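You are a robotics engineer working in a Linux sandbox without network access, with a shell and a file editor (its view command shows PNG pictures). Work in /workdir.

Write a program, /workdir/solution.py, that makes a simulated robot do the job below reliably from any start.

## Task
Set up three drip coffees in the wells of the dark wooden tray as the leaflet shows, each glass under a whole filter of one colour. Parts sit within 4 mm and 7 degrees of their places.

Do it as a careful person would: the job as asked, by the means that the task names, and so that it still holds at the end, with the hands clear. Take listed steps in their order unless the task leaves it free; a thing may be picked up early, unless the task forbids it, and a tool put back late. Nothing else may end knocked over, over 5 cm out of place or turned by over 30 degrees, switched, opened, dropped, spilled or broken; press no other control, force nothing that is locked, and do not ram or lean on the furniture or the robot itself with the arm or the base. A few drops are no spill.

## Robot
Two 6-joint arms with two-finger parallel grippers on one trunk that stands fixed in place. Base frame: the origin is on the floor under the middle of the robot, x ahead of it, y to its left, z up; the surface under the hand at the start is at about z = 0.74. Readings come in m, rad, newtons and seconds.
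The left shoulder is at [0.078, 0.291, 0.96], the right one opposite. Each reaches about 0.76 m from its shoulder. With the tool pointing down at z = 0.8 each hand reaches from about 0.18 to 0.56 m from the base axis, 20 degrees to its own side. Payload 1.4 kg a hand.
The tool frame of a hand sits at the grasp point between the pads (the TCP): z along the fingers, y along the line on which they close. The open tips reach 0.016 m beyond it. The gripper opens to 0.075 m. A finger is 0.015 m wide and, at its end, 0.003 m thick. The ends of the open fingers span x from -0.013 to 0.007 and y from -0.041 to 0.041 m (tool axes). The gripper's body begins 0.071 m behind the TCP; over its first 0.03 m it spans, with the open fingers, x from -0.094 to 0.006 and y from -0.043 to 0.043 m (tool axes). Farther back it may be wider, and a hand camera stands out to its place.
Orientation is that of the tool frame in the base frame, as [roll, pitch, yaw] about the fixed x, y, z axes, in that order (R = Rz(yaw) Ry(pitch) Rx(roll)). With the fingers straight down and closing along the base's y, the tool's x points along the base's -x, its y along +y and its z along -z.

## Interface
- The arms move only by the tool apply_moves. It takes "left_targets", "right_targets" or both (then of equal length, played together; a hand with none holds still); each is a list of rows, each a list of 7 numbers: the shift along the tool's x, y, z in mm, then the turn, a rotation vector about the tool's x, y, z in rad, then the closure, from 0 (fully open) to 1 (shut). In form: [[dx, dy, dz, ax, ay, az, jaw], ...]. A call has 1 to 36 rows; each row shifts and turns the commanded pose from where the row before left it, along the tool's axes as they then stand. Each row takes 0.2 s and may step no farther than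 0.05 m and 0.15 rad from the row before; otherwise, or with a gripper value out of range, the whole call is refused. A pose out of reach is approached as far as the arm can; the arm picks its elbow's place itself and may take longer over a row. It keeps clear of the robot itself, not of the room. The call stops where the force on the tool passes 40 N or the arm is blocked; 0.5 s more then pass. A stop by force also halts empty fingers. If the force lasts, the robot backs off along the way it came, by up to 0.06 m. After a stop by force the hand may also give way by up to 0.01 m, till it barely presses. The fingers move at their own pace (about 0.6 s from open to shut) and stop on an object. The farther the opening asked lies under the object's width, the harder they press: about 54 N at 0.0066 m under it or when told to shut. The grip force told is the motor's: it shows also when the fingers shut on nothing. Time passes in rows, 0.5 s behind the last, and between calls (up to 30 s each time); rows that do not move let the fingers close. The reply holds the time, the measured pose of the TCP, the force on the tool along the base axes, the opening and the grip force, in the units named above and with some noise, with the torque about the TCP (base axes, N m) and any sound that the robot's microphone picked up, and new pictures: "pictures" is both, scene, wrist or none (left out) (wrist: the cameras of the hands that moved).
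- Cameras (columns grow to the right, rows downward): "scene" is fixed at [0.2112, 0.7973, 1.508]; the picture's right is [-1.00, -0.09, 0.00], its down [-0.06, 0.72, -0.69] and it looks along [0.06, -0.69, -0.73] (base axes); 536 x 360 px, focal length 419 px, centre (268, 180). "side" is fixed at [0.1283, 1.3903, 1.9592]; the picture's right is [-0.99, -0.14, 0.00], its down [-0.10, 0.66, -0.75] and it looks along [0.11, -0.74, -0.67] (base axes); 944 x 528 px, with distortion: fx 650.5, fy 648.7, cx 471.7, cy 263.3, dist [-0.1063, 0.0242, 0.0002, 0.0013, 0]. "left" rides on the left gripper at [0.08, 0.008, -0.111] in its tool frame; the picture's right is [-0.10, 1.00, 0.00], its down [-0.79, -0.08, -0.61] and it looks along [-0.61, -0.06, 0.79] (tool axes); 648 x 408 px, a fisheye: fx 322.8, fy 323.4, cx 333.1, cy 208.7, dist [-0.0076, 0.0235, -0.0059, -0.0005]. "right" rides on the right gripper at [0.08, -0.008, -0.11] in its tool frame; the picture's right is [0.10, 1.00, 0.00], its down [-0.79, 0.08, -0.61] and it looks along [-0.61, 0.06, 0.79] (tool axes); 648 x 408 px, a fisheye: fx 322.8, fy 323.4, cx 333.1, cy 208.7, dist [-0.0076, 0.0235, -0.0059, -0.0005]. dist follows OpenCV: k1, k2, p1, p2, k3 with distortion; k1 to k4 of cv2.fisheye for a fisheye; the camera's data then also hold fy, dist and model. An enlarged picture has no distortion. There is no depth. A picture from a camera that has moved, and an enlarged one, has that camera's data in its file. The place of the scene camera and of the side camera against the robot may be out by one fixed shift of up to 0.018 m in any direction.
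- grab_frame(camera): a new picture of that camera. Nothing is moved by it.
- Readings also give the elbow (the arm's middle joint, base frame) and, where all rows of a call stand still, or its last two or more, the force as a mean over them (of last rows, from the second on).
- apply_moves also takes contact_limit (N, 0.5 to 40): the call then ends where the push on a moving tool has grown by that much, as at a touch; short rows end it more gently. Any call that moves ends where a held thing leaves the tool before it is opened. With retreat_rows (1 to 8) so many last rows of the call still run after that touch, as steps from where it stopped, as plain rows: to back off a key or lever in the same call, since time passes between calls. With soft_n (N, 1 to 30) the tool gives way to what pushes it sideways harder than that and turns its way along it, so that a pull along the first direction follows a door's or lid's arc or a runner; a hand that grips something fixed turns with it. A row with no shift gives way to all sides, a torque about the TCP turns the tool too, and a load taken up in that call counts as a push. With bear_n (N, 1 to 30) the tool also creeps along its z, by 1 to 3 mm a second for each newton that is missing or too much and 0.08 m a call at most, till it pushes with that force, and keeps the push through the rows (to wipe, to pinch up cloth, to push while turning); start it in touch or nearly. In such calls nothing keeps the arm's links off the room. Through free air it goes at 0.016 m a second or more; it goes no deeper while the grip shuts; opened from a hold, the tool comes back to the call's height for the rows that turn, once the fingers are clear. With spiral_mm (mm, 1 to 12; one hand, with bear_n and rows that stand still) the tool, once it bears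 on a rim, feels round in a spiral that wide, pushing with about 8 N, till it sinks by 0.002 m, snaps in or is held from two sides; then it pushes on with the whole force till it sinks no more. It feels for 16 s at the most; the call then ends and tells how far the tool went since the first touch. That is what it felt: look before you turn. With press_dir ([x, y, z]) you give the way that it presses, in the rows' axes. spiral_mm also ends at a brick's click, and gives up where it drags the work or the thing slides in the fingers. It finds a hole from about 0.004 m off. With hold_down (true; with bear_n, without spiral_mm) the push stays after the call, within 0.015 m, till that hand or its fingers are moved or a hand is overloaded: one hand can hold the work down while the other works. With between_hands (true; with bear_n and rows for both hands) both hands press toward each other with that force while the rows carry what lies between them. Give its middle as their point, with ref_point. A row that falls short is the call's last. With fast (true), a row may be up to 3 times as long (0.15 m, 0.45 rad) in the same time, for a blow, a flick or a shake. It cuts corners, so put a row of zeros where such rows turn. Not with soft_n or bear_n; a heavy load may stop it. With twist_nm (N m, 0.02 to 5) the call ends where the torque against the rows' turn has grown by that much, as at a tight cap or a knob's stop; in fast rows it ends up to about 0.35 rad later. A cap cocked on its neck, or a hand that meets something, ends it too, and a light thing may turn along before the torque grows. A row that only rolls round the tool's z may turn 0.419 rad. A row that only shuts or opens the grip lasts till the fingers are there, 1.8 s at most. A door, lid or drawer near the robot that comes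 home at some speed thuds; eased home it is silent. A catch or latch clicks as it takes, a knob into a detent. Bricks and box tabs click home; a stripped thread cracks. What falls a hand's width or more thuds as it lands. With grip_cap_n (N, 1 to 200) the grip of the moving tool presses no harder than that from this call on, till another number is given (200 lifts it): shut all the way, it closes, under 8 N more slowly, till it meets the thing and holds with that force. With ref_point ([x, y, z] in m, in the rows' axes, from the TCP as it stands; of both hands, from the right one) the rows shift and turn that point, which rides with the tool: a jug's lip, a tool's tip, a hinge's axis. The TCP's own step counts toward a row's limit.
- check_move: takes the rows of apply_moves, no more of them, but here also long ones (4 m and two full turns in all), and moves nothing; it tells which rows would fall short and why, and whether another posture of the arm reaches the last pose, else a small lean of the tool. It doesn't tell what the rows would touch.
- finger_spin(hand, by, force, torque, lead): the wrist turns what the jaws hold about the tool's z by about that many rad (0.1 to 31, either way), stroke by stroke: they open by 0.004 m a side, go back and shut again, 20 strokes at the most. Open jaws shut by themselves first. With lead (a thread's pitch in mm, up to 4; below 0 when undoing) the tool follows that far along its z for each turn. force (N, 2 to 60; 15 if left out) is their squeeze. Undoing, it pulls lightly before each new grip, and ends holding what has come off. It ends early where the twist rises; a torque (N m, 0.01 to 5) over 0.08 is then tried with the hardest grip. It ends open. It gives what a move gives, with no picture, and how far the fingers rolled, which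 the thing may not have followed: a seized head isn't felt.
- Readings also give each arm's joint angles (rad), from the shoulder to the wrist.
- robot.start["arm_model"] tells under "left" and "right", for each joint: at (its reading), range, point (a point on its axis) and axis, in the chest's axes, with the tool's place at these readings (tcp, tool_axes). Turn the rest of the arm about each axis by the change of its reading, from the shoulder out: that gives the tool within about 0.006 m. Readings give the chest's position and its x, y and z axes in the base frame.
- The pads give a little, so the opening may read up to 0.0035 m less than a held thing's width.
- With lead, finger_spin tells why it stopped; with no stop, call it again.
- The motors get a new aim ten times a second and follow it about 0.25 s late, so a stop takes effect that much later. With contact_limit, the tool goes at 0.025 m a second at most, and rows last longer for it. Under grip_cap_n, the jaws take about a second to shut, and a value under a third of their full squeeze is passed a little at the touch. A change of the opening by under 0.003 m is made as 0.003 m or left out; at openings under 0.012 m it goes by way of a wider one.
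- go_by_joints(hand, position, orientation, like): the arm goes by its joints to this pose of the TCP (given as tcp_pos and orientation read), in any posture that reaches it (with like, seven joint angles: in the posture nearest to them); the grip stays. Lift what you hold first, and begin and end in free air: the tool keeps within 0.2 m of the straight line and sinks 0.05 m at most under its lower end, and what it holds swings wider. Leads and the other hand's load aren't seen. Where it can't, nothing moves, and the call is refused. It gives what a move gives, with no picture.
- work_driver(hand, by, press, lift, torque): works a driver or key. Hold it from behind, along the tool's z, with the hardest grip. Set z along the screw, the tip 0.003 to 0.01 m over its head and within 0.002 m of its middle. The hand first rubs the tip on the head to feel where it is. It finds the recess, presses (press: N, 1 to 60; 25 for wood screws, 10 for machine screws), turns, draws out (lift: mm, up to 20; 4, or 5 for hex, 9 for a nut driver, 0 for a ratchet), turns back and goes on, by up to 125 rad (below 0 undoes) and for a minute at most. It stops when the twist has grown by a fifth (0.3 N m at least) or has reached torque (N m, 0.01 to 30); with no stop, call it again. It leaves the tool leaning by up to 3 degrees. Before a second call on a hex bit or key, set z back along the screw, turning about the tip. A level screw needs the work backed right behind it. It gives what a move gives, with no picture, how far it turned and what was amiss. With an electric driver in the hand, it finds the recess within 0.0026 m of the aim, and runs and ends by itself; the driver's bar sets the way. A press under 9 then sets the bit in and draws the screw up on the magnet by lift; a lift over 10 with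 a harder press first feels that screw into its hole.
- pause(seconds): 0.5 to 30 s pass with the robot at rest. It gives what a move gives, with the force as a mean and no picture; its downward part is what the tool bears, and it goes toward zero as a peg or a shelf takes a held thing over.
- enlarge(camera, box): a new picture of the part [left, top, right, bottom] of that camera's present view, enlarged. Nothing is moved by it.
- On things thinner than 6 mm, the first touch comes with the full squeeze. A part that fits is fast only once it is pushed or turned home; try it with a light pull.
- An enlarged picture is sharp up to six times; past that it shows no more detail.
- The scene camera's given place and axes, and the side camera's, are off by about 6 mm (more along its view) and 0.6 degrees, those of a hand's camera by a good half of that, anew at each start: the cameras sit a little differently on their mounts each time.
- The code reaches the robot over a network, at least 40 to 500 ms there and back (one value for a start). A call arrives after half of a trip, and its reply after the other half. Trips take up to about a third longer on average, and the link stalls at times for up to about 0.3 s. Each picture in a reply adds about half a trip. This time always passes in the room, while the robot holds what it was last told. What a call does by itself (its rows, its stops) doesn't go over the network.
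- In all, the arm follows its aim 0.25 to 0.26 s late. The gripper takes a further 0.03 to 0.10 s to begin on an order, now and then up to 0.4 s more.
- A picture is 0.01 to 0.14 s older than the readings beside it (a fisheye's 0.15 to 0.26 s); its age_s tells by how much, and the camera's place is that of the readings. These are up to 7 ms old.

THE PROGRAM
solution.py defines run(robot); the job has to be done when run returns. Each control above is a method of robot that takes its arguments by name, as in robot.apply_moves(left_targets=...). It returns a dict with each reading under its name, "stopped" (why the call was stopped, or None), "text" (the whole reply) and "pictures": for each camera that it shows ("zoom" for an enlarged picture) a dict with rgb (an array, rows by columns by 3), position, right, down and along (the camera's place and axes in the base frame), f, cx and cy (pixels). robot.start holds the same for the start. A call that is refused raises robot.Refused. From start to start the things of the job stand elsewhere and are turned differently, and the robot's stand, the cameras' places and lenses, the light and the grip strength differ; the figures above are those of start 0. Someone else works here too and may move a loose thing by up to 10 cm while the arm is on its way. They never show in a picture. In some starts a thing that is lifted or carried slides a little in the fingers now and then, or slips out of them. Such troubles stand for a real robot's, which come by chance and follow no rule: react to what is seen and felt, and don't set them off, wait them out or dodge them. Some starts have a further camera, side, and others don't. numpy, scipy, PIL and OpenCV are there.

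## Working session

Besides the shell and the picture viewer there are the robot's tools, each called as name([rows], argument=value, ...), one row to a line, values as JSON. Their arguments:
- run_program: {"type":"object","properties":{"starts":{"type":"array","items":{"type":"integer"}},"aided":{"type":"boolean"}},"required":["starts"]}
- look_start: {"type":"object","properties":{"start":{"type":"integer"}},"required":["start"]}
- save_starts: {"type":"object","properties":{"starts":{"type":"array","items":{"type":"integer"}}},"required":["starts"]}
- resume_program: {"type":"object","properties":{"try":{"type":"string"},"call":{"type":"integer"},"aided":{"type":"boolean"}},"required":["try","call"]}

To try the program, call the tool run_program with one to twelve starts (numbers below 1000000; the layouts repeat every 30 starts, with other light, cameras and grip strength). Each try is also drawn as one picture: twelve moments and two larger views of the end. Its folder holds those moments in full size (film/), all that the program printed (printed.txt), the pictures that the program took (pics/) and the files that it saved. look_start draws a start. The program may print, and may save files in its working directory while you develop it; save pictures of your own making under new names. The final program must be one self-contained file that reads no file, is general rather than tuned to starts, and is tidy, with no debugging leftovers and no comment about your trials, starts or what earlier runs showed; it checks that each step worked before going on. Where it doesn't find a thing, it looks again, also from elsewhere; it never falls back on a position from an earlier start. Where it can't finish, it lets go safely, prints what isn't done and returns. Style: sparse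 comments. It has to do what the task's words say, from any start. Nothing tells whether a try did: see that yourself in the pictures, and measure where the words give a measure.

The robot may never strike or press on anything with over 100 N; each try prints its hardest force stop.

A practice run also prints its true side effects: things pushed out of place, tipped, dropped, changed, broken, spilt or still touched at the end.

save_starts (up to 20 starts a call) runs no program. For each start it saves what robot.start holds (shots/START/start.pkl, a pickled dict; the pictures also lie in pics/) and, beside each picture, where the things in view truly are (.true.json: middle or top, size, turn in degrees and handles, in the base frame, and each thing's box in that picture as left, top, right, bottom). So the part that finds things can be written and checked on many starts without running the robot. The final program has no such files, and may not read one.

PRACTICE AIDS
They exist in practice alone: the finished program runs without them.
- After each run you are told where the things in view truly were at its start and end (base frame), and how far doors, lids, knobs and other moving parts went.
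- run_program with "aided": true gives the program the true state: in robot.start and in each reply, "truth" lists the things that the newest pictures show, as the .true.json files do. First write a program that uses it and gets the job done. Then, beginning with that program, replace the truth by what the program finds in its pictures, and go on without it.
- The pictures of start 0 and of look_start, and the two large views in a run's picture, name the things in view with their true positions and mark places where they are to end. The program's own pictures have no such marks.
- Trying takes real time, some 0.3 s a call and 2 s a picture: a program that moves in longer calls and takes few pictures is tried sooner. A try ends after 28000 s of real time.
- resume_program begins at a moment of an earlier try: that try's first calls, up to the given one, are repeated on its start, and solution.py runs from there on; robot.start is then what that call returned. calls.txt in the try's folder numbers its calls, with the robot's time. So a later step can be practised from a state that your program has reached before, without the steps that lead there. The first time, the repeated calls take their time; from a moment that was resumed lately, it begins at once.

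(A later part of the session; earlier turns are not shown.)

View /workdir/v/a.png

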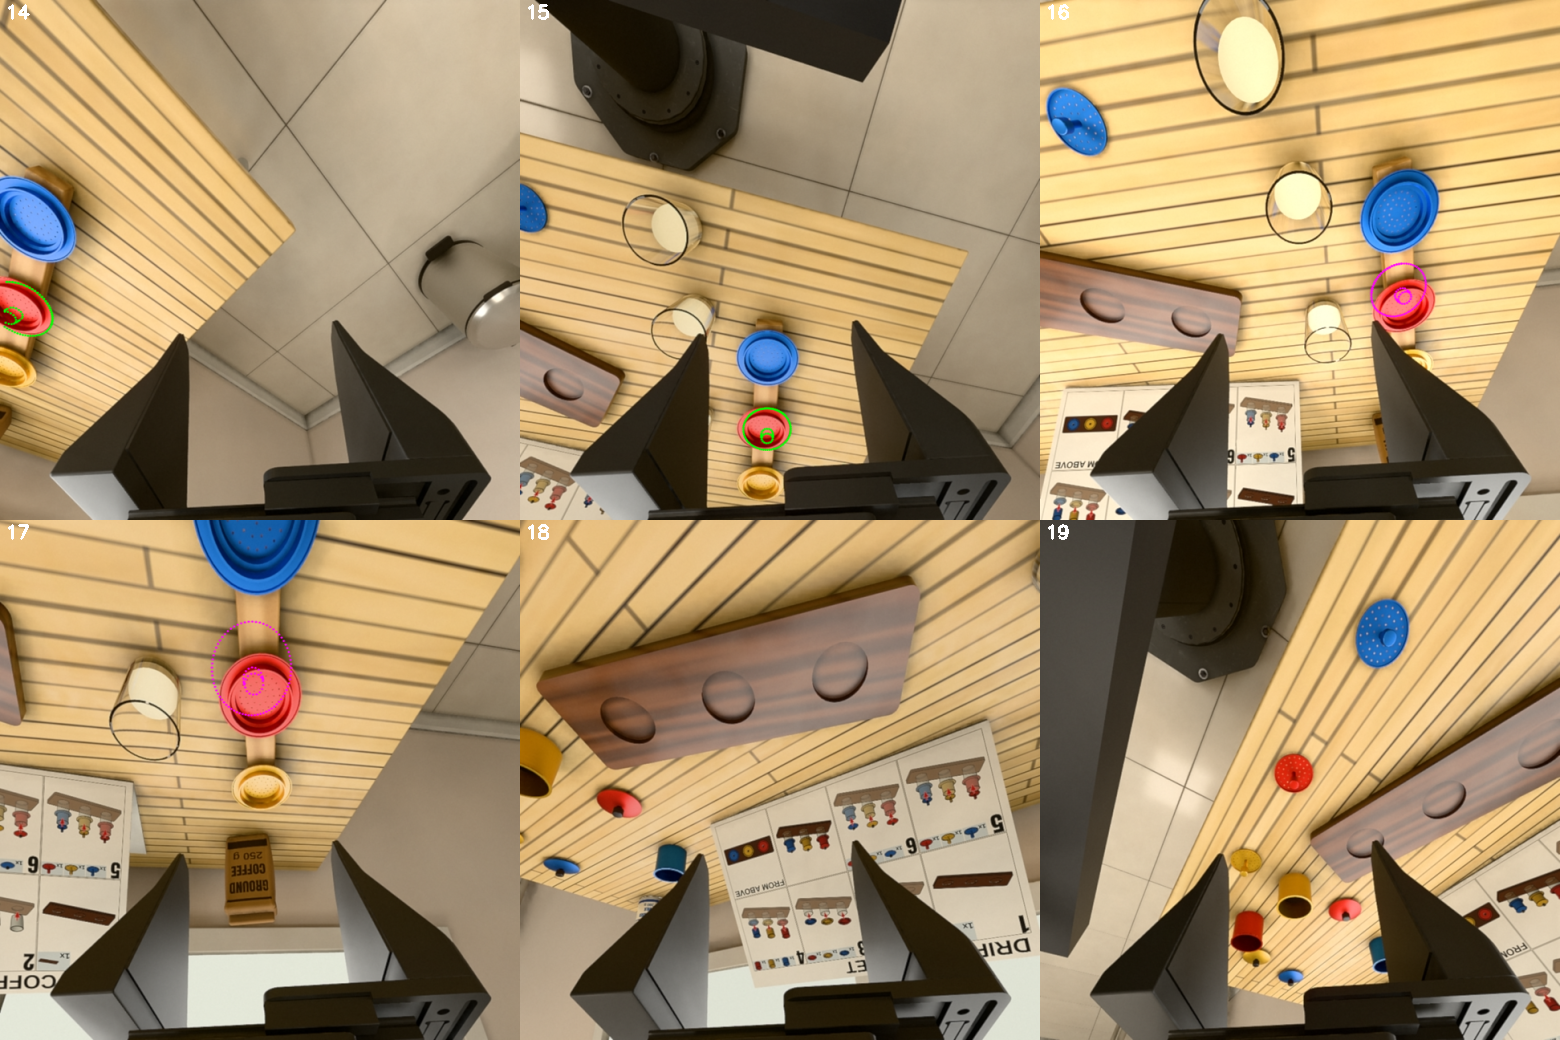

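```bash
cd /workdir && wc -l src/*.py && cat src/a_head.py src/b_shapes.py src/c_vision.py
```

```text
   89 src/a_head.py
  137 src/b_shapes.py
  197 src/c_vision.py
  242 src/d_arm.py
  239 src/e_world.py
  221 src/f_plan.py
  367 src/g_job.py
 1492 total
"""Sets up three drip coffees: glasses into the tray's wells, then plates, chambers, presses and lids."""
from contextlib import suppress
from dataclasses import dataclass, replace
from functools import cached_property

import cv2
import numpy as np
from scipy.linalg import block_diag
from scipy.ndimage import maximum_filter
from scipy.spatial import ConvexHull
from scipy.spatial.transform import Rotation

MM = 0.001
UP = np.array([0.0, 0.0, 1.0])
TABLE = 0.74
KINDS = ("glass", "plate", "chamber", "press", "lid")
COLOURS = ("red", "gold", "blue")  # as in the leaflet, from the robot's left to its right


def unit(v):
    v = np.asarray(v, float)
    return v / np.maximum(np.linalg.norm(v, axis=-1, keepdims=True), 1e-12)


def rot(v):
    return Rotation.from_rotvec(v).as_matrix()


def rotvec(R):
    return Rotation.from_matrix(R).as_rotvec()


def skew(v):
    return np.cross(np.eye(3), v)


def spread(*sigmas):
    return np.diag(np.square(np.hstack(sigmas)))


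def flat(v):
    return np.linalg.norm(np.asarray(v)[..., :2], axis=-1)


def lean(axis):
    return np.arctan2(flat(axis), axis[2])


def levelled(axis):
    """The least turn that stands this axis upright."""
    return rot(unit(np.cross(axis, UP)) * lean(axis))


def tool_rot(heading, tilt):
    """Fingers down and leaning toward the heading; they close along a level line."""
    c, s, ct, st = np.broadcast_arrays(np.cos(heading), np.sin(heading), np.cos(tilt), np.sin(tilt))
    rows = [[-ct * c, -s, st * c], [-ct * s, c, st * s], [-st, 0 * s, -ct]]
    return np.stack([np.stack(row, -1) for row in rows], -2)


@dataclass
class Pose:
    p: np.ndarray
    R: np.ndarray

    def __matmul__(self, other):
        return Pose(self.p + self.R @ other.p, self.R @ other.R)

    def __sub__(self, other):
        return np.r_[self.p - other.p, rotvec(self.R @ other.R.T)]

    def inv(self):
        return Pose(-self.R.T @ self.p, self.R.T)

    def moved(self, step):
        return Pose(self.p + step[:3], rot(step[3:]) @ self.R)

    def raised(self, height):
        return Pose(self.p + UP * height, self.R)

    def out(self, points):
        return self.p + points @ self.R.T

    def into(self, points):
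        return (points - self.p) @ self.R


def upright(p, yaw=0.0):
    return Pose(np.array(p, float), rot(UP * yaw))


# ---------------------------------------------------------------- shapes

def ring(radius, z, count):
    a = np.linspace(0, 2 * np.pi, count, endpoint=False)
    return np.c_[radius * np.cos(a), radius * np.sin(a), z + 0 * a], np.c_[-np.sin(a), np.cos(a), 0 * a]


def line(a, b, step=2.5 * MM):
    count = int(np.linalg.norm(b - a) / step) + 1
    return a + np.outer((np.arange(count) + 0.5) / count, b - a), np.tile(unit(b - a), (count, 1))


def join(pieces):
    return tuple(np.vstack(column) for column in zip(*pieces))


def behind_turned(profile, points, eye):
    """Which points a body of revolution hides from the eye."""
    length = np.linalg.norm(eye - points, axis=1, keepdims=True)
    ray = (eye - points) / length
    r0, z0 = profile[:-1].T
    dr, dz = np.diff(profile, axis=0).T
    dz = np.where(np.abs(dz) < 1e-5, 1e-5, dz)
    at, rate = r0 + dr / dz * (points[:, 2:] - z0), dr / dz * ray[:, 2:]
    a = (ray[:, :2] ** 2).sum(1, keepdims=True) - rate ** 2
    b = (points[:, :2] * ray[:, :2]).sum(1, keepdims=True) - at * rate
    disc = b * b - a * ((points[:, :2] ** 2).sum(1, keepdims=True) - at ** 2)
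    hit = False
    for sign in (1, -1):
        t = (sign * np.sqrt(np.maximum(disc, 0)) - b) / a
        u = (points[:, 2:] + t * ray[:, 2:] - z0) / dz
        hit = hit | ((disc > 0) & (t > 0.25 * MM) & (t < length) & (u >= 0) & (u <= 1)).any(1)
    return hit


class Round:
    """A turned part, in mm as (radius, height): its section, and the edges that show in a picture."""
    least = 0.2  # the share of its outline that it takes to fit it

    def __init__(self, body, rings, near=(), far=(), sides=(), hull=None):
        self.body, self.hull = np.array(body) * MM, np.array(hull or body) * MM
        self.rings, self.sides = np.array([*rings, *near, *far]) * MM, np.array(sides) * MM
        self.halves = [0] * len(rings) + [1] * len(near) + [-1] * len(far)
        self.radius, self.height = self.hull.max(0)

    def edges(self, eye):
        pieces = []
        for (r, z), half in zip(self.rings, self.halves):
            points, along = ring(r, z, max(16, int(r * 2400)))
            kept = half * (points[:, :2] * unit(eye - points)[:, :2]).sum(1) >= abs(half) * 0.1 * r
            pieces.append((points[kept], along[kept]))
        for r0, z0, r1, z1 in self.sides:
            cosine = (r0 + (r1 - r0) / (z1 - z0) * (eye[2] - z0)) / max(flat(eye), 1e-6)
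            for sign in (1, -1) if abs(cosine) < 0.95 else ():
                a = np.arctan2(eye[1], eye[0]) + sign * np.arccos(cosine)
                out = np.array([np.cos(a), np.sin(a), 0])
                pieces.append(line(out * r0 + UP * z0, out * r1 + UP * z1))
        points, along = join(pieces)
        shown = ~behind_turned(self.body, points, eye)
        return points[shown], along[shown]

    def hides(self, points, eye):
        return behind_turned(self.hull, points, eye)


class Tray:
    half = np.array([180, 55]) * MM
    height, floor, pitch, well, corner = np.array([18, 11, 115, 27.3, 12]) * MM
    radius, least = 0.19, 0.08

    def edges(self, eye):
        circle, along = ring(1.0, 0.0, 64)
        top = UP * self.height
        pieces = [(circle * self.well + top + [k * self.pitch, 0, 0], along) for k in (-1, 0, 1)]
        (a, b), c = self.half, self.corner
        for sign in (1, -1):
            pieces.append(line(top + [c - a, sign * b, 0], top + [a - c, sign * b, 0], 5 * MM))
            pieces.append(line(top + [sign * a, c - b, 0], top + [sign * a, b - c, 0]))
        return join(pieces)

    def hides(self, points, eye):
        at = points + (eye - points) * ((self.height - points[:, 2:]) / (eye[2] - points[:, 2:]))
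        in_well = np.hypot((at[:, 0] + self.pitch / 2) % self.pitch - self.pitch / 2, at[:, 1]) < self.well
        return (points[:, 2] < self.height) & (np.abs(at[:, :2]) < self.half).all(1) & ~in_well


class Fingers:
    """Both fingers in the tool frame; y is counted outward from the pad."""
    outer = np.array([(6.5, 0.6, 16), (6.5, 2.0, 16), (6.65, 2.9, 15), (6.8, 7.6, -11.6), (7.0, 22.25, -47)]) * MM
    inner = np.array([(6.0, 0.15, 16), (-4.15, 0.05, 15.75), (-16.75, 0.05, 2), (-45.45, 1.95, -30)]) * MM

    def __init__(self, opening):
        self.gap = np.array([0, opening / 2, 0])

    def edges(self, eye):
        pieces = []
        for side in (1, -1):
            faces_eye = self.gap[1] - side * eye[1] > 8 * MM
            for path in (self.outer, self.inner) if faces_eye else (self.outer,):
                path = (path + self.gap) * [1, side, 1]
                pieces += [line(a, b, 0.8 * MM) for a, b in zip(path, path[1:])]
        return join(pieces)

    def hides(self, points, eye):
        ray, margin = points - eye, 1.2 * MM
        t = (self.outer[0, 0] - eye[0]) / ray[:, 0]
        _, y, z = (eye + ray * t[:, None]).T
        out, crosses = np.abs(y) - self.gap[1], (t > 0) & (t < 1)
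        thick = np.interp(z, np.array([-55, -11.6, 16]) * MM, np.array([26, 7.6, 2.9]) * MM)
        hit = crosses & ((z < -58 * MM) | (z < 16 * MM + margin) & (out > -margin) & (out < thick + margin))
        for side in (1, -1):
            t = (side * (self.gap[1] - margin) - eye[1]) / (ray[:, 1] + 1e-9)
            x, _, z = (eye + ray * t[:, None]).T
            hit |= (t > 0) & (t < 1) & (z < 16 * MM + margin) & (x < 7 * MM) & (x > 0.87 * z - 20 * MM)
        return hit


SHAPES = {
    "glass": Round(body=[(0, 9), (24, 9), (24.6, 20), (0, 20)], hull=[(0, 0), (26, 0), (30.8, 78), (0, 78)],
                   rings=[(30.3, 76.9), (28.35, 76.9)], near=[(24.6, 9.3), (26, 2.5)], far=[(24.3, 20.4)],
                   sides=[(26.3, 6, 30.1, 75)]),
    "plate": Round(body=[(0, 0), (25.5, 0), (25.5, 6), (40.7, 6), (41, 8.1), (39.5, 8.1), (39.5, 7.5), (31.8, 7.5),
                         (31.8, 15.4), (30.2, 15.4), (29.8, 7.6), (24.9, 7.6), (24.5, 1.5), (0, 1.5)],
                   rings=[(41, 8.1)], near=[(31.85, 15.4)], far=[(30.2, 15.45), (24.9, 7.65)]),
    "chamber": Round(body=[(0, 0), (26, 0), (27.5, 2), (27.5, 53.5), (29.5, 53.5), (29.5, 56), (26.5, 56),
                           (26.5, 22), (0, 22)],
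                     rings=[(26.5, 56), (29.5, 56), (27.5, 2)], sides=[(27.52, 5, 27.52, 52)]),
    "press": Round(body=[(0, 0), (24, 0.7), (24.55, 3.5), (23.3, 3.5), (23.3, 1.5), (2.8, 1.5), (2.8, 19), (5.7, 21),
                         (5.55, 32.5), (0, 32.5)],
                   rings=[(24.55, 3.5), (24, 0.7), (5.55, 32.5)], sides=[(5.75, 22, 5.75, 31), (2.85, 5, 2.85, 18)]),
    "lid": Round(body=[(0, 0), (25, 0), (25, 6.2), (30.85, 6.2), (31.1, 7.1), (5, 11.5), (5, 15), (7.2, 16.7),
                       (6.95, 27.4), (0, 27.4)],
                 rings=[(31.1, 7.1), (30.85, 6.2), (6.95, 27.4), (7.2, 16.7)], sides=[(7.25, 18, 7.25, 26)]),
    "tray": Tray(),
}


# ---------------------------------------------------------------- pictures

TONES = np.array([[0.2, 0.2, 0.2], [1.2, -1.2, 0.0], [0.0, -1.0, 1.0]], np.float32)


def sample(image, uv):
    uv = uv.astype(np.float32)
    return cv2.remap(image, uv[..., 0], uv[..., 1], cv2.INTER_LINEAR, borderMode=cv2.BORDER_REPLICATE)


def camera_of(picture):
    u, _, v = np.linalg.svd(np.array([picture["right"], picture["down"], picture["along"]]).T)
    return Pose(np.array(picture["position"], float), u @ v)


@dataclass
class Fit:
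    """A pose that matches the picture; `grasp` @ (true - pose) is noise of unit size."""
    pose: Pose
    grasp: np.ndarray
    quality: float
    share: float

    @property
    def merit(self):
        return self.quality * self.share


class View:
    """An undistorted picture, its camera, and what stands in the way as (shape, pose)."""

    def __init__(self, picture, camera, blockers=()):
        self.camera, self.blockers = camera, list(blockers)
        self.f, self.centre = picture["f"], np.array([picture["cx"], picture["cy"]]) - 0.5
        self.rgb = cv2.GaussianBlur(picture["rgb"].astype(np.float32), (0, 0), 0.8)
        self.size = np.array(self.rgb.shape[1::-1])
        self.tones = self.rgb @ TONES.T
        self.light = cv2.GaussianBlur(self.rgb.mean(2), (0, 0), 2) + 20

    def pixels(self, points):
        q = self.camera.into(points)
        return self.centre + self.f * q[..., :2] / np.maximum(q[..., 2:], 1e-3)

    def framed(self, points, margin=5):
        uv = self.pixels(points)
        return (uv > margin).all(-1) & (uv < self.size - 1 - margin).all(-1)

    def shows(self, points):
        shown = self.framed(points)
        for shape, pose in self.blockers:
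            if shown.any():
                shown[shown] = ~shape.hides(pose.into(points[shown]), pose.into(self.camera.p))
        return shown

    def outline(self, shape, pose):
        """The edge points in view, their normals, how they move with the pose, and their share of all."""
        local, along = shape.edges(pose.into(self.camera.p))
        points = pose.out(local)
        shown = self.shows(points)
        points, along = points[shown], along[shown] @ pose.R.T
        uv = self.pixels(points)
        normal = unit(self.pixels(points + along * 1e-4) - uv)[:, ::-1] * [1, -1]
        q = self.camera.into(points)
        shift = (np.c_[normal, -(normal * q[:, :2]).sum(1) / q[:, 2]] * self.f / q[:, 2:]) @ self.camera.R.T
        return uv, normal, np.c_[shift, np.cross(points - pose.p, shift)], shown.mean()

    def steps(self, uv, normal, reach):
        """Place and strength of the colour steps along each normal, on a half-pixel grid."""
        s = np.arange(-reach - 1, reach + 1.25, 0.5)
        at = uv[:, None] + s[:, None] * normal[:, None]
        side = normal[:, None, ::-1] * [1.5, -1.5]
        tones = sum(sample(self.tones, at + k * side) for k in (-1, 0, 1)) / 3
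        slope = np.linalg.norm(tones[:, 2:] - tones[:, :-2], axis=2)
        a, b, c = slope[:, :-2], slope[:, 1:-1], slope[:, 2:]
        peak = (b >= a) & (b > c)
        contrast = (b / sample(self.light, at[:, 2:-2])) ** 2
        place = s[2:-2] + peak * 0.25 * (a - c) / np.minimum(a - 2 * b + c, -1e-6)
        return place, peak * contrast / (contrast + 0.035 ** 2)

    def nearest_steps(self, uv, normal, sigma):
        place, strength = self.steps(uv, normal, np.ceil(2.5 * sigma))
        weight = strength * np.exp(-0.5 * (place / sigma) ** 2)
        best = np.arange(len(uv)), weight.argmax(1)
        return place[best], weight[best]

    def search(self, uv, normal, motion, prior, off):
        """The change of pose, within the prior, that lays most of the outline on colour steps."""
        rng = np.random.default_rng(len(uv))
        reach = int(np.clip(3 * np.sqrt(((motion @ prior) * motion).sum(1).max()), 6, 45))
        strength = self.steps(uv, normal, reach)[1].astype(np.float32)
        stiff = np.linalg.inv(prior)
        tries = np.vstack([np.zeros(6), rng.normal(size=(2000, 6)) @ np.linalg.cholesky(prior).T * 1.3 - off])
        for sigma in np.geomspace(max(reach / 6, 1.5), 0.7, 6):
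            near = np.minimum(cv2.GaussianBlur(strength, (0, 1), 2 * sigma) * 5 * sigma, 1.0)
            near = np.pad(near - 0.6 * cv2.blur(near, (int(16 * sigma) | 1, 1)), ((0, 0), (1, 1)))
            cell = np.clip(2 * (tries @ motion.T + reach) + 1.5, 0, near.shape[1] - 1).astype(int)
            strain = (((tries + off) @ stiff) * (tries + off)).sum(1)
            best = tries[np.argsort(0.004 * strain - near[np.arange(len(uv)), cell].mean(1))[:24]]
            scatter = np.linalg.cholesky(np.linalg.inv(motion.T @ motion * 4 / (len(uv) * sigma ** 2) + 4 * stiff))
            tries = np.vstack([best, np.repeat(best, 40, 0) + rng.normal(size=(960, 6)) @ scatter.T])
        return best[0]

    def fit(self, shape, guess, prior):
        pose = guess
        for sigma in (None, None, 1.2, 1.0, 1.0):
            uv, normal, motion, share = self.outline(shape, pose)
            if len(uv) < 20:
                return None
            if sigma is None:
                pose = pose.moved(self.search(uv, normal, motion, prior, pose - guess))
                continue
            gap, weight = self.nearest_steps(uv, normal, sigma)
            info, stiff = motion.T @ (motion * weight[:, None]), np.linalg.inv(prior)
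            loose = 0.05 * stiff
            pose = pose.moved(np.linalg.solve(info + loose, motion.T @ (weight * gap) - loose @ (pose - guess)))
        values, vectors = np.linalg.eigh(info)
        return Fit(pose, (vectors * np.sqrt(np.maximum(values, 0))).T, weight.mean(), share)

    def paint(self, points):
        points = points[self.shows(points)]
        return sample(self.rgb, self.pixels(points)[None])[0] if len(points) > 5 else np.zeros((0, 3))

    @cached_property
    def wood(self):
        """The colour of the table top, which all other colours are measured against."""
        rgb = self.paint(np.mgrid[0.2:0.7:0.013, -0.55:0.55:0.013, TABLE:1].reshape(3, -1).T)
        return np.median(rgb[rgb.sum(1) >= np.median(rgb.sum(1))], 0) if len(rgb) > 10 else None

    def shades(self, points):
        """Lightness, greenness and blueness at the points in view."""
        rgb = self.paint(points)
        red, green, blue = np.log((rgb + 12) / (self.wood + 12)).T
        return rgb.sum(1) / self.wood.sum(), green - red, blue - red

    def circles(self, level, cell=2 * MM):
        """Level circles as (centre, radius), as they would lie at this height; the clearest first."""
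        x, y = np.meshgrid(np.arange(0.08, 0.92, cell), np.arange(-0.72, 0.72, cell), indexing="ij")
        ground = np.dstack([x, y, level + 0 * x])
        seen = self.framed(ground) & (np.linalg.norm(ground - self.camera.p, axis=2) < self.f / 500)
        if seen.sum() < 1000:
            return []
        left, top, width, height = cv2.boundingRect(seen.astype(np.uint8))
        ground, seen = ground[top:top + height, left:left + width], seen[top:top + height, left:left + width]
        uv = self.pixels(ground)
        tones, light = sample(self.tones, uv), sample(self.light, uv)
        gx, gy = (cv2.Scharr(tones, -1, *d) / (32 * light[..., None]) for d in ((1, 0), (0, 1)))
        scale = seen / ((gx * gx + gy * gy).sum(2) + 0.025 ** 2)
        fields = [(f.sum(2) * scale).astype(np.float32) for f in (gx * gx - gy * gy, 2 * gx * gy)]
        radii, scores = np.geomspace(0.021, 0.05, 22), []
        for radius in radii / cell:
            v, u = np.mgrid[-27:28, -27:28]
            band = np.exp(-0.5 * ((np.hypot(u, v) - radius) / 0.6) ** 2)
            turn = band / band.sum() * np.exp(2j * np.arctan2(v, u))
            scores.append(sum(cv2.filter2D(f, -1, k, borderType=cv2.BORDER_CONSTANT)
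                              for f, k in zip(fields, (turn.real, turn.imag))))
        scores = np.array(scores)
        peaks = np.argwhere((scores > 0.2) & (scores == maximum_filter(scores, (5, 7, 7))))
        peaks = sorted(map(tuple, peaks), key=lambda peak: -scores[peak])[:24]
        return [(ground[i, j], radii[k]) for k, i, j in peaks]


PATCHES = {  # rings in mm on a part's body, and on what is dark in it
    "glass": ([(8, 20.5), (16, 20.5)], []),
    "plate": ([(36, 8.3), (27, 8), (15, 2)], []),
    "chamber": ([(27.9, 15), (27.9, 30), (27.9, 45), (28, 56.3)], [(8, 56), (16, 56)]),
    "press": ([(12, 2), (19, 2)], []),
    "lid": ([(17, 10), (25, 8.8)], [(3, 28), (7.5, 22)])}
UNCLEAR = "unclear"


def colour_of(view, kind, pose):
    """The colour of a part of this kind at this pose, or None if the picture there is unlike it."""
    def shades(rings):
        points = np.vstack([ring(r * MM, z * MM, 32)[0] for r, z in rings])
        return view.shades(pose.out(points[~behind_turned(SHAPES[kind].body, points, pose.into(view.camera.p))]))

    if view.wood is None:
        return UNCLEAR
    body, core = PATCHES[kind]
    (light, green, blue), inner = shades(body), shades(core or body)[0]
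    if min(len(light), len(inner)) < 6:
        return UNCLEAR
    if kind == "glass":
        return "clear" if np.median(light) > 0.98 and np.median(blue) > 0.03 else None
    if (np.median(light) < 0.2 or kind == "chamber" and np.median(inner) > 0.27
            or kind == "lid" and np.percentile(inner, 20) > 0.7 * np.median(light)):
        return None
    return "blue" if np.mean(blue > 0.35) > 0.3 else "red" if np.mean(green < 0.2 * blue - 0.17) > 0.35 else "gold"


def on_wood(view, kind, pose):
    """Whether the table shows round a part; it does not round a picture on the leaflet."""
    points = np.vstack([ring(SHAPES[kind].radius + gap, 0, 32)[0] for gap in (0.012, 0.024)])
    light, green, blue = view.shades(pose.out(points[~SHAPES[kind].hides(points, pose.into(view.camera.p))]))
    return np.sum((light > 0.5) & (np.abs(green) < 0.15) & (np.abs(blue) < 0.22)) >= 0.3 * len(light)
```

```bash
cd /workdir && cat src/d_arm.py src/e_world.py
```

```text
# ---------------------------------------------------------------- arms

class Belief:
    """One Kalman state for the errors of both arms and the places of all things."""

    def __init__(self):
        self.x, self.P = np.zeros(0), np.zeros((0, 0))

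    def add(self, sigmas):
        index = len(self.x) + np.arange(len(sigmas))
        self.x, self.P = np.r_[self.x, np.zeros(len(sigmas))], block_diag(self.P, spread(sigmas))
        return index

    def forget(self, index, mean, sigmas, keep=0.0):
        self.x[index] = keep * self.x[index] + (1 - keep) * np.asarray(mean)
        self.P[index] *= keep
        self.P[:, index] *= keep
        self.P[index, index] += (1 - keep ** 2) * np.square(sigmas)

    def slope(self, function, index, x):
        value, H = function(x), np.zeros((6, len(x)))
        for i in index:
            H[:, i] = (function(x + 1e-6 * (np.arange(len(x)) == i)) - value) / 1e-6
        return value, H

    def update(self, misfit, index, weights, noise, limit):
        """Drives weights @ misfit(x) toward zero, unless that is too unlikely."""
        x = self.x
        for _ in range(2):
            value, H = self.slope(misfit, index, x)
            value, H = weights @ (value + H @ (self.x - x)), weights @ H
            S = H @ self.P @ H.T + noise
            gain = np.linalg.solve(S, H @ self.P).T
            x = self.x - gain @ value
        if value @ np.linalg.solve(S, value) > limit:
            return False
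        P = self.P - gain @ S @ gain.T
        self.x, self.P = x, (P + P.T) / 2
        return True


class Chain:
    """An arm as six angles: swing, shoulder, elbow, wrist pitch, wrist yaw and roll."""

    def __init__(self, model, chest):
        points, axes = np.array(model["point"]) + chest, unit(model["axis"])
        tool = Pose(np.array(model["tcp"]) + chest, np.array(model["tool_axes"]).T)
        self.base = np.r_[points[0, :2], points[1, 2]]
        plane = np.array([np.cross(axes[1], UP), UP])
        wrist = points[6] + axes[6] * ((points[5] - points[6]) @ axes[6])
        self.offset = plane[0] @ (points[1] - self.base)
        self.links = np.linalg.norm(np.diff([points[1], points[3], points[4], wrist], axis=0) @ plane.T, axis=1)
        self.wrist = tool.into(wrist)
        sign = np.sign([axes[0, 2], 1, 1, 1, axes[5] @ np.cross(tool.R[:, 2], axes[1]), axes[6] @ tool.R[:, 2]])
        room = (np.array(model["range"]) - np.array(model["at"])[:, None])[[0, 1, 3, 4, 5, 6]]
        self.low, self.high = np.sort(self.angles(tool)[:, None] + room * sign[:, None]).T

    def solve(self, p, R):
        """The angles for many poses at once, and the reach left over."""
        w = p + R @ self.wrist - self.base
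        swing = np.arctan2(w[..., 1], w[..., 0])
        out = np.stack([np.cos(swing), np.sin(swing), 0 * swing], -1)
        across, y, z = np.cross(UP, out), R[..., 1], R[..., 2]
        pitch = np.arctan2((z * out).sum(-1), z[..., 2]) % (2 * np.pi)
        yaw = np.arcsin(np.clip((z * across).sum(-1), -1, 1))
        side = unit(np.cross(across, z))
        roll = np.arctan2(-(y * side).sum(-1), (y * np.cross(z, side)).sum(-1))
        a, b, c = self.links
        r, h = (w * out).sum(-1) - self.offset - c * np.sin(pitch), w[..., 2] - c * np.cos(pitch)
        elbow = np.arccos(np.clip((r * r + h * h - a * a - b * b) / (2 * a * b), -1, 1))
        shoulder = np.arctan2(r, h) - np.arctan2(b * np.sin(elbow), a + b * np.cos(elbow))
        return np.stack([swing, shoulder, elbow, pitch - shoulder - elbow, yaw, roll], -1), a + b - np.hypot(r, h)

    def angles(self, pose):
        return self.solve(pose.p, pose.R)[0]

    def pose(self, angles):
        pitch = np.cumsum(angles[1:4])
        out = np.array([np.cos(angles[0]), np.sin(angles[0]), 0])
        wrist = self.base + out * (self.offset + np.sin(pitch) @ self.links) + UP * (np.cos(pitch) @ self.links)
        R = Rotation.from_euler("ZYX", [angles[0], pitch[2], -angles[4]]).as_matrix() @ rot(angles[5] * UP)
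        return Pose(wrist - R @ self.wrist, R)

    def swing(self, p):
        return np.arctan2(p[1] - self.base[1], p[0] - self.base[0])


class Trouble(Exception):
    pass


@dataclass
class Shot:
    arm: object
    picture: dict
    angles: np.ndarray
    opening: float


class Arm:
    """Moves in true poses: the belief holds how far the joints, the tool and the base are from their readings."""
    STEADY = np.repeat([0.04, 0.003, 0.02, 0.004], [6, 3, 3, 3])
    PASSING = np.repeat([0.0012, 0.005], 3)
    FRICTION = np.radians([0.3, 0.8, 0.5, 0.55, 0.55, 0.45])
    PLAY = np.radians([0.3, 1.1, 0.3, 0.5, 0.5, 0.5])  # what a joint needs extra to turn back
    WIDEST = 0.075

    def __init__(self, robot, name, belief):
        self.robot, self.name, self.belief = robot, name, belief
        self.side = 1 if name == "left" else -1
        self.chain = Chain(robot.start["arm_model"][name], np.array(robot.start["chest position"]))
        self.index = belief.add(np.r_[self.STEADY, self.PASSING])
        self.take(robot.start)
        self.aim, self.seen_at = self.chain.pose(self.angles), self.angles
        self.jaw, self.load, self.grip = 0.0, None, None
        self.way, self.adrift, self.parked = np.ones(6), True, False
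        self.lens = robot.start["pictures"][name]
        self.mount = self.aim.inv() @ camera_of(self.lens)

    def take(self, reply):
        R = Rotation.from_euler("xyz", reply[self.name + "_orientation"]).as_matrix()
        self.angles = self.chain.angles(Pose(np.array(reply[self.name + "_tcp_pos"]), R))
        self.opening, self.joints = reply[self.name + "_opening"], list(reply[self.name + "_joint angles"])

    def call(self, control, **arguments):
        try:
            return getattr(self.robot, control)(**arguments)
        except self.robot.Refused as refusal:
            raise Trouble(f"{control} was refused: {refusal}") from refusal

    def tool_at(self, angles, x):
        e = x[self.index]
        tool = self.chain.pose(angles + e[:6]) @ Pose(e[6:9], rot(e[9:12]))
        return tool.moved(e[15:] + np.r_[e[12:15], 0, 0, 0])

    def solve(self, p, R):
        e = self.belief.x[self.index]
        R = rot(-e[18:]) @ R @ rot(-e[9:12])
        angles, spare = self.chain.solve(p - e[12:15] - e[15:18] - R @ e[6:9], R)
        return angles - e[:6], spare

    def angles_for(self, tool):
        return self.solve(tool.p, tool.R)[0]

    @property
    def tool(self):
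        return self.tool_at(self.angles, self.belief.x)

    @property
    def empty(self):
        return self.opening < 0.002

    def arrive(self, angles):
        keep = np.exp(-0.01 - np.linalg.norm(angles - self.seen_at))
        self.belief.forget(self.index[15:], 0, self.PASSING, keep)
        self.seen_at = angles

    def send(self, aims, step):
        """Runs through these commanded angles; tells why the arm stopped early, if it did."""
        rows, aim = [], self.aim
        low, high = self.chain.low + 0.01, self.chain.high - 0.01
        for goal in (self.chain.pose(np.clip(angles, low, high)) for angles in aims):
            change = goal - aim
            count = int(max(np.linalg.norm(change[:3]) / step, np.linalg.norm(change[3:]) / 0.13)) + 1
            for left in range(count, 0, -1):
                shift, turn = (goal - aim).reshape(2, 3) @ aim.R / left
                shift, turn = np.round(shift / MM, 1), np.round(turn, 3)  # as finely as the robot takes them
                aim = aim @ Pose(shift * MM, rot(turn))
                rows.append(([*map(float, np.r_[shift, turn]), self.jaw], aim))
        for first in range(0, len(rows), 36):
            targets, reached = zip(*rows[first:first + 36])
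            reply = self.call("apply_moves", **{self.name + "_targets": list(targets)})
            self.take(reply)
            self.aim, self.parked = reached[-1], False
            if reply["stopped"]:
                self.aim, self.adrift = self.chain.pose(self.angles), True
                raise Trouble(f"the {self.name} arm stopped: {reply['stopped']}")

    def follow(self, tools, step=0.03):
        """Passes through these poses, each joint led by its friction."""
        path = np.array([self.angles] + [self.angles_for(tool) for tool in tools])
        turns = np.diff(path, axis=0)
        for turn in turns:
            self.way = np.where(np.abs(turn) > 0.0015, np.sign(turn), self.way)
        self.send(path[1:] + 0.6 * self.FRICTION * np.clip(turns / 0.004, -1, 1), step)

    def straight(self, tool, step=0.015):
        start = self.tool
        change = tool - start
        count = int(max(np.linalg.norm(change[:3]) / (0.8 * step), np.linalg.norm(change[3:]) / 0.1)) + 1
        self.follow([start.moved(change * (k + 1) / count) for k in range(count)], step)

    def nudge(self, point, goal):
        """One step of feedback that brings a point of the tool, with the tool's axes, to a pose close by."""
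        def at(angles):
            return self.tool_at(angles, self.belief.x) @ upright(point)

        now, weights = at(self.angles), 1 / np.array([0.0005, 0.0005, 0.001, 0.003, 0.003, 0.003])
        slope = np.array([(at(self.angles + step) - now) * weights for step in 1e-5 * np.eye(6)]) / 1e-5
        turn = np.linalg.solve(slope @ slope.T + np.eye(6) / 0.03 ** 2, slope @ (weights * (goal - now)))
        back = turn * self.way < -0.0015
        self.way = np.where(back, -self.way, self.way)
        lag = self.chain.angles(self.aim) - self.angles + back * self.way * self.PLAY
        self.send([self.angles + np.clip(lag, -0.06, 0.06) + 0.85 * turn], 0.005)

    def anchor(self):
        """Makes the commanded pose known again, in free air."""
        aim = self.chain.pose(self.angles)
        with suppress(Trouble):
            self.take(self.call("go_by_joints", hand=self.name, position=aim.p.tolist(), like=self.joints,
                                orientation=Rotation.from_matrix(aim.R).as_euler("xyz").tolist()))
            self.aim, self.adrift = aim, False

    def open_to(self, width, **options):
        self.jaw = float(np.clip(1 - width / self.WIDEST, 0, 1))
        self.take(self.call("apply_moves", **{self.name + "_targets": [[0] * 6 + [self.jaw]] * 3}, **options))

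    def shoot(self, around=None):
        """An undistorted picture of these points of the tool frame, or a wide one."""
        box = np.array([-210, -200, 210, 40])
        if around is not None:
            q = self.mount.into(around)
            uv = self.lens["f"] * unit(q[:, :2]) * np.arctan2(flat(q), q[:, 2])[:, None]
            box = np.clip(np.r_[uv.min(0), uv.max(0)], [-220, -200, -160, -160], [160, 60, 220, 110])
        box = np.maximum(box + [self.lens["cx"], self.lens["cy"]] * 2, 0)
        self.take(self.call("pause", seconds=0.5))
        reply = self.call("enlarge", camera=self.name, box=[int(edge) for edge in box])
        return Shot(self, reply["pictures"]["zoom"], self.angles, self.opening)

    def calibrate(self):
        """Finds where the camera truly sits from the outline of the fingers."""
        shot = self.shoot(np.array([[7, -55, -10], [7, 55, -10], [7, 0, -50], [20, 0, 30]]) * MM)
        lever = np.eye(6)
        lever[:3, 3:] = skew(self.mount.p)
        prior = lever @ spread([0.004] * 3, [0.005] * 3) @ lever.T
        fit = View(shot.picture, self.mount).fit(Fingers(shot.opening), upright([0, 0, 0]), prior)
        if fit is None or fit.quality < 0.7:
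            return False
        self.mount = fit.pose.inv() @ self.mount
        return True


# ---------------------------------------------------------------- what is where

RAIL = 0.024
MARKS = {"glass": [(29.3, 77), (24.5, 20)], "plate": [(41, 8), (31, 15.4)], "chamber": [(26.5, 56), (29.5, 56)],
         "press": [(24.5, 3)], "lid": [(31, 7)], "tray": [(27.3, 18)]}  # the clearest circles, in mm
CLEAR = {"glass": 0.57, "plate": 0.66, "chamber": 0.68, "press": 0.66, "lid": 0.7, "tray": 0.6}  # a find's least quality


class Part:
    def __init__(self, belief, kind, colour):
        self.belief, self.kind, self.colour, self.shape = belief, kind, colour, SHAPES[kind]
        self.index = belief.add(np.zeros(4))
        self.standing = False  # its place is known and no hand holds it
        self.slot = None  # which coffee it has become part of
        self.merit, self.sightings = 0.0, 0  # how clearly and how often it has been seen there
        self.slant = np.eye(3)
        self.tries, self.last_seen = 0, None

    def __str__(self):
        return f"{self.colour} {self.kind}"

    def pose_in(self, x):
        return Pose(x[self.index[:3]], self.slant @ rot(UP * x[self.index[3]]))

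    @property
    def pose(self):
        return self.pose_in(self.belief.x)

    @property
    def askew(self):
        return self.slant[2, 2] < 1

    @property
    def sure(self):
        return self.standing and self.merit > 0 and self.sightings > 1

    def put(self, p, sigma, yaw=0.0):
        turns = self.kind == "tray"
        self.belief.forget(self.index, [*p, yaw * turns], [sigma, sigma, 0.0003, 0.2 * turns])
        self.standing, self.slant = True, np.eye(3)

    def lay(self, pose):
        """Notes a pose that is not upright."""
        self.belief.forget(self.index, [*pose.p, 0], [0.005, 0.005, 0.005, 0])
        self.standing, self.slant = True, levelled(pose.R[:, 2]).T

    def loosen(self, sigma):
        self.belief.P[self.index[:2], self.index[:2]] += sigma ** 2


class World:
    def __init__(self, belief):
        self.belief = belief
        self.tray = Part(belief, "tray", "wooden")
        self.parts = [Part(belief, kind, "clear" if kind == "glass" else colour)
                      for kind in KINDS for colour in COLOURS]

    def standing(self):
        return [part for part in [self.tray] + self.parts if part.standing]

    def unsure(self):
        return [part for part in [self.tray] + self.parts if not part.sure]

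    def start_over(self, arms):
        """Drops all findings, but keeps the arms' errors as first guesses."""
        self.belief.P[:] = 0
        for arm in arms:
            self.belief.P[arm.index, arm.index] = np.r_[arm.STEADY, arm.PASSING] ** 2
            self.belief.x[arm.index[6:]] = 0
        for part in self.standing():
            part.standing = False

    def aim_view(self, view, shot, subject=None, centre=None):
        """Sets the view's camera as now believed, and all that may hide the subject."""
        arm = shot.arm
        tool = arm.tool_at(shot.angles, self.belief.x)
        view.camera = tool @ arm.mount
        view.blockers = [(Fingers(shot.opening), tool)]
        if arm.load not in (None, subject):
            view.blockers.append((arm.load.shape, tool @ arm.grip))
        if centre is not None:
            sight = unit(centre - view.camera.p)
            for part in self.standing():
                pose = part.pose
                miss = np.linalg.norm(np.cross(pose.p - view.camera.p, sight))
                if part is not subject and miss < part.shape.radius + subject.shape.radius + 0.06:
                    view.blockers.append((part.shape, pose))

    def misfit(self, shot, part, seen):
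        arm = shot.arm
        return (lambda x: arm.tool_at(shot.angles, x) @ arm.mount @ seen - part.pose_in(x)), np.r_[arm.index, part.index]

    def track(self, view, shot, part, slack=(0.001, 0.02)):
        """Fits a part about where it is believed to be."""
        pose = part.pose
        self.aim_view(view, shot, part, pose.p)
        _, H = self.belief.slope(*self.misfit(shot, part, view.camera.inv() @ pose), self.belief.x)
        fit = view.fit(part.shape, pose, H @ self.belief.P @ H.T + spread(np.repeat(slack, 3)))
        least = 0.33 if part.kind == "lid" and part.slot is not None else 0.45  # a seated lid has faint edges
        return fit if fit and fit.share > part.shape.least and fit.quality > least else None

    def absorb(self, view, shot, part, fit, limit=30):
        sight = fit.pose.p - view.camera.p
        doubt = 0.002 + 0.25 * np.linalg.norm(sight) / (view.f * min(part.shape.radius, 0.25 * fit.share))
        floor = block_diag(np.outer(sight, sight) * doubt ** 2 + spread([0.0002] * 3),
                           spread([0.004 + doubt + 0.1 * part.askew] * 3))
        noise = 1.5 ** 2 * np.eye(6) + fit.grasp @ floor @ fit.grasp.T
        if not self.belief.update(*self.misfit(shot, part, view.camera.inv() @ fit.pose), fit.grasp, noise, limit):
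            return False
        if part.askew:
            part.slant = levelled(fit.pose.R[:, 2]).T
        part.merit, part.sightings = max(part.merit, fit.merit), part.sightings + 1
        return True

    def in_sight(self, view, shot, part):
        """What share of a part's outline the view should show."""
        pose = part.pose
        self.aim_view(view, shot)
        reach = np.linalg.norm(pose.p - view.camera.p)
        if view.f / reach < 600 or not view.framed(pose.p, -view.f * part.shape.radius / reach):
            return 0.0
        self.aim_view(view, shot, part, pose.p)
        return view.outline(part.shape, pose)[3]

    def digest(self, shot, search=False, skip=None):
        """Takes in a picture; gives its view and the things that it confirms."""
        shot.arm.arrive(shot.angles)
        view = View(shot.picture, None)
        self.aim_view(view, shot)
        confirmed, doubted = [], []
        for part in sorted(self.standing(), key=lambda part: np.linalg.norm(part.pose.p - view.camera.p)):
            sunk = part.kind == "press" and part.slot is not None
            share = 0.0 if part is skip or sunk else self.in_sight(view, shot, part)
            if share > 1.2 * part.shape.least:
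                fit = self.track(view, shot, part, (0.002, 0.05) if part.askew else (0.001, 0.02))
                loose = part is not self.tray and part.slot is None and not part.askew
                alike = fit and (not loose or share < 0.6
                                 or colour_of(view, part.kind, fit.pose) in (part.colour, UNCLEAR))
                if alike and self.absorb(view, shot, part, fit):
                    confirmed.append(part)
                elif share > 0.7:
                    doubted.append(part)
        for part in doubted:
            part.merit = 0.0
        if search:
            self.search(view, shot, confirmed)
        self.aim_view(view, shot)
        return view, confirmed

    def guesses(self, view, shot):
        """What each circle in the picture could be, as (kind, pose, prior)."""
        self.aim_view(view, shot)
        eye, level = view.camera.p, TABLE + 0.02
        arm = shot.arm
        _, H = self.belief.slope(lambda x: arm.tool_at(shot.angles, x) @ arm.mount - view.camera, arm.index,
                                 self.belief.x)
        turn = (H @ self.belief.P @ H.T)[3:, 3:]
        for centre, radius in view.circles(level):
            row = np.r_[UP, np.cross(centre - eye, UP)] @ H
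            slack = 0.012 + 2.5 * np.sqrt(row @ self.belief.P @ row)
            for kind, marks in MARKS.items():
                for r, z in np.array(marks) * MM:
                    p = eye + (centre - eye) * r / radius - UP * z
                    if -slack < p[2] - TABLE < slack + RAIL * (kind != "tray") and lean(eye - p) < 1.2:
                        sight = (p - eye) * 0.03
                        prior = block_diag(np.outer(sight, sight) + spread([0.0015] * 3), turn + spread([0.02] * 3))
                        yield kind, upright(p), prior

    def search(self, view, shot, confirmed):
        """Looks all over a picture for the things that it has not confirmed."""
        found, wells = [], []
        for kind, guess, prior in self.guesses(view, shot):
            if kind == "tray":
                wells.append((guess, prior))
            elif not self.covered(view, guess.p + UP * SHAPES[kind].height / 2, confirmed):
                fit = colour_of(view, kind, guess) and view.fit(SHAPES[kind], guess, prior)
                colour = fit and fit.share > 0.6 and fit.quality > CLEAR[kind] and colour_of(view, kind, fit.pose)
                if colour and colour != UNCLEAR and (self.on_tray(fit.pose.p) or on_wood(view, kind, fit.pose)):
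                    found.append((kind, colour, fit))
        for well, prior in wells if self.tray not in confirmed else ():
            for other, _ in wells:
                step = other.p - well.p
                if abs(flat(step) / Tray.pitch - 1) < 0.12 and abs(step[1]) > abs(step[0]):
                    guess = upright(well.p, np.arctan2(step[1], step[0]) % np.pi)
                    fit = view.fit(self.tray.shape, guess, prior + spread([0] * 5, 0.03))
                    if fit and fit.share > 0.55 and fit.quality > CLEAR["tray"]:
                        found.append(("tray", self.tray.colour, fit))
        camera = view.camera
        for kind, colour, fit in sorted(found, key=lambda entry: (entry[0] != "plate", -entry[2].quality)):
            self.aim_view(view, shot)
            fit.pose = view.camera @ camera.inv() @ fit.pose
            if kind == "tray" or not self.covered(view, fit.pose.p + UP * SHAPES[kind].height / 2, confirmed):
                part = self.identify(kind, colour, fit, confirmed)
                if part and self.settle(view, shot, part, fit):
                    confirmed.append(part)

    @staticmethod
    def covered(view, point, parts):
        return any(part.kind != "tray" and np.linalg.norm(np.cross(
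            part.pose.p + UP * part.shape.height / 2 - view.camera.p, unit(point - view.camera.p))) < 0.022
            for part in parts)

    def identify(self, kind, colour, fit, confirmed):
        """Which thing a new sighting is: one that stood about there, or one that is not where it was."""
        alike = [part for part in [self.tray] + self.parts if (part.kind, part.colour) == (kind, colour)
                 and part.slot is None and part not in confirmed]
        alike.sort(key=lambda part: flat(part.pose.p - fit.pose.p))
        near = [part for part in alike if part.standing and flat(part.pose.p - fit.pose.p) < 0.04]
        lost = [part for part in alike if not part.standing or part.merit == 0]
        weak = [part for part in alike if part.merit + 0.1 < fit.merit]
        return next(iter(near + lost + weak), None)

    def on_tray(self, p):
        return self.tray.standing and (np.abs(self.tray.pose.into(p)[:2]) < Tray.half).all()

    def settle(self, view, shot, part, fit):
        """Stands a part where it was seen, on what bears it there, unless something clearer stands there."""
        rivals = [other for other in self.parts if other.standing and part not in (other, self.tray)
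                  and flat(other.pose.p - fit.pose.p) < max(other.shape.radius, part.shape.radius)]
        if any(other.slot is not None or other.merit > fit.merit + 0.2 * ((part.kind == "plate") - (other.kind == "plate"))
               for other in rivals):
            return False
        before = self.belief.x.copy(), self.belief.P.copy(), dict(vars(part))
        levels = [RAIL, 0.0] if part.kind == "plate" else [0.0]
        if part is not self.tray and self.on_tray(fit.pose.p):
            in_well = abs((self.tray.pose.into(fit.pose.p)[0] / Tray.pitch + 0.5) % 1 - 0.5) * Tray.pitch < 0.006
            levels = [Tray.floor, Tray.height] if in_well else [Tray.height]
        for level in levels:
            part.put([*fit.pose.p[:2], TABLE + level], 0.1, np.arctan2(fit.pose.R[1, 0], fit.pose.R[0, 0]))
            part.merit, part.sightings = 0.0, 0
            if self.absorb(view, shot, part, fit, 20):
                for other in rivals:
                    other.standing = False
                return True
        self.belief.x, self.belief.P = before[:2]
        vars(part).update(before[2])
        return False
```

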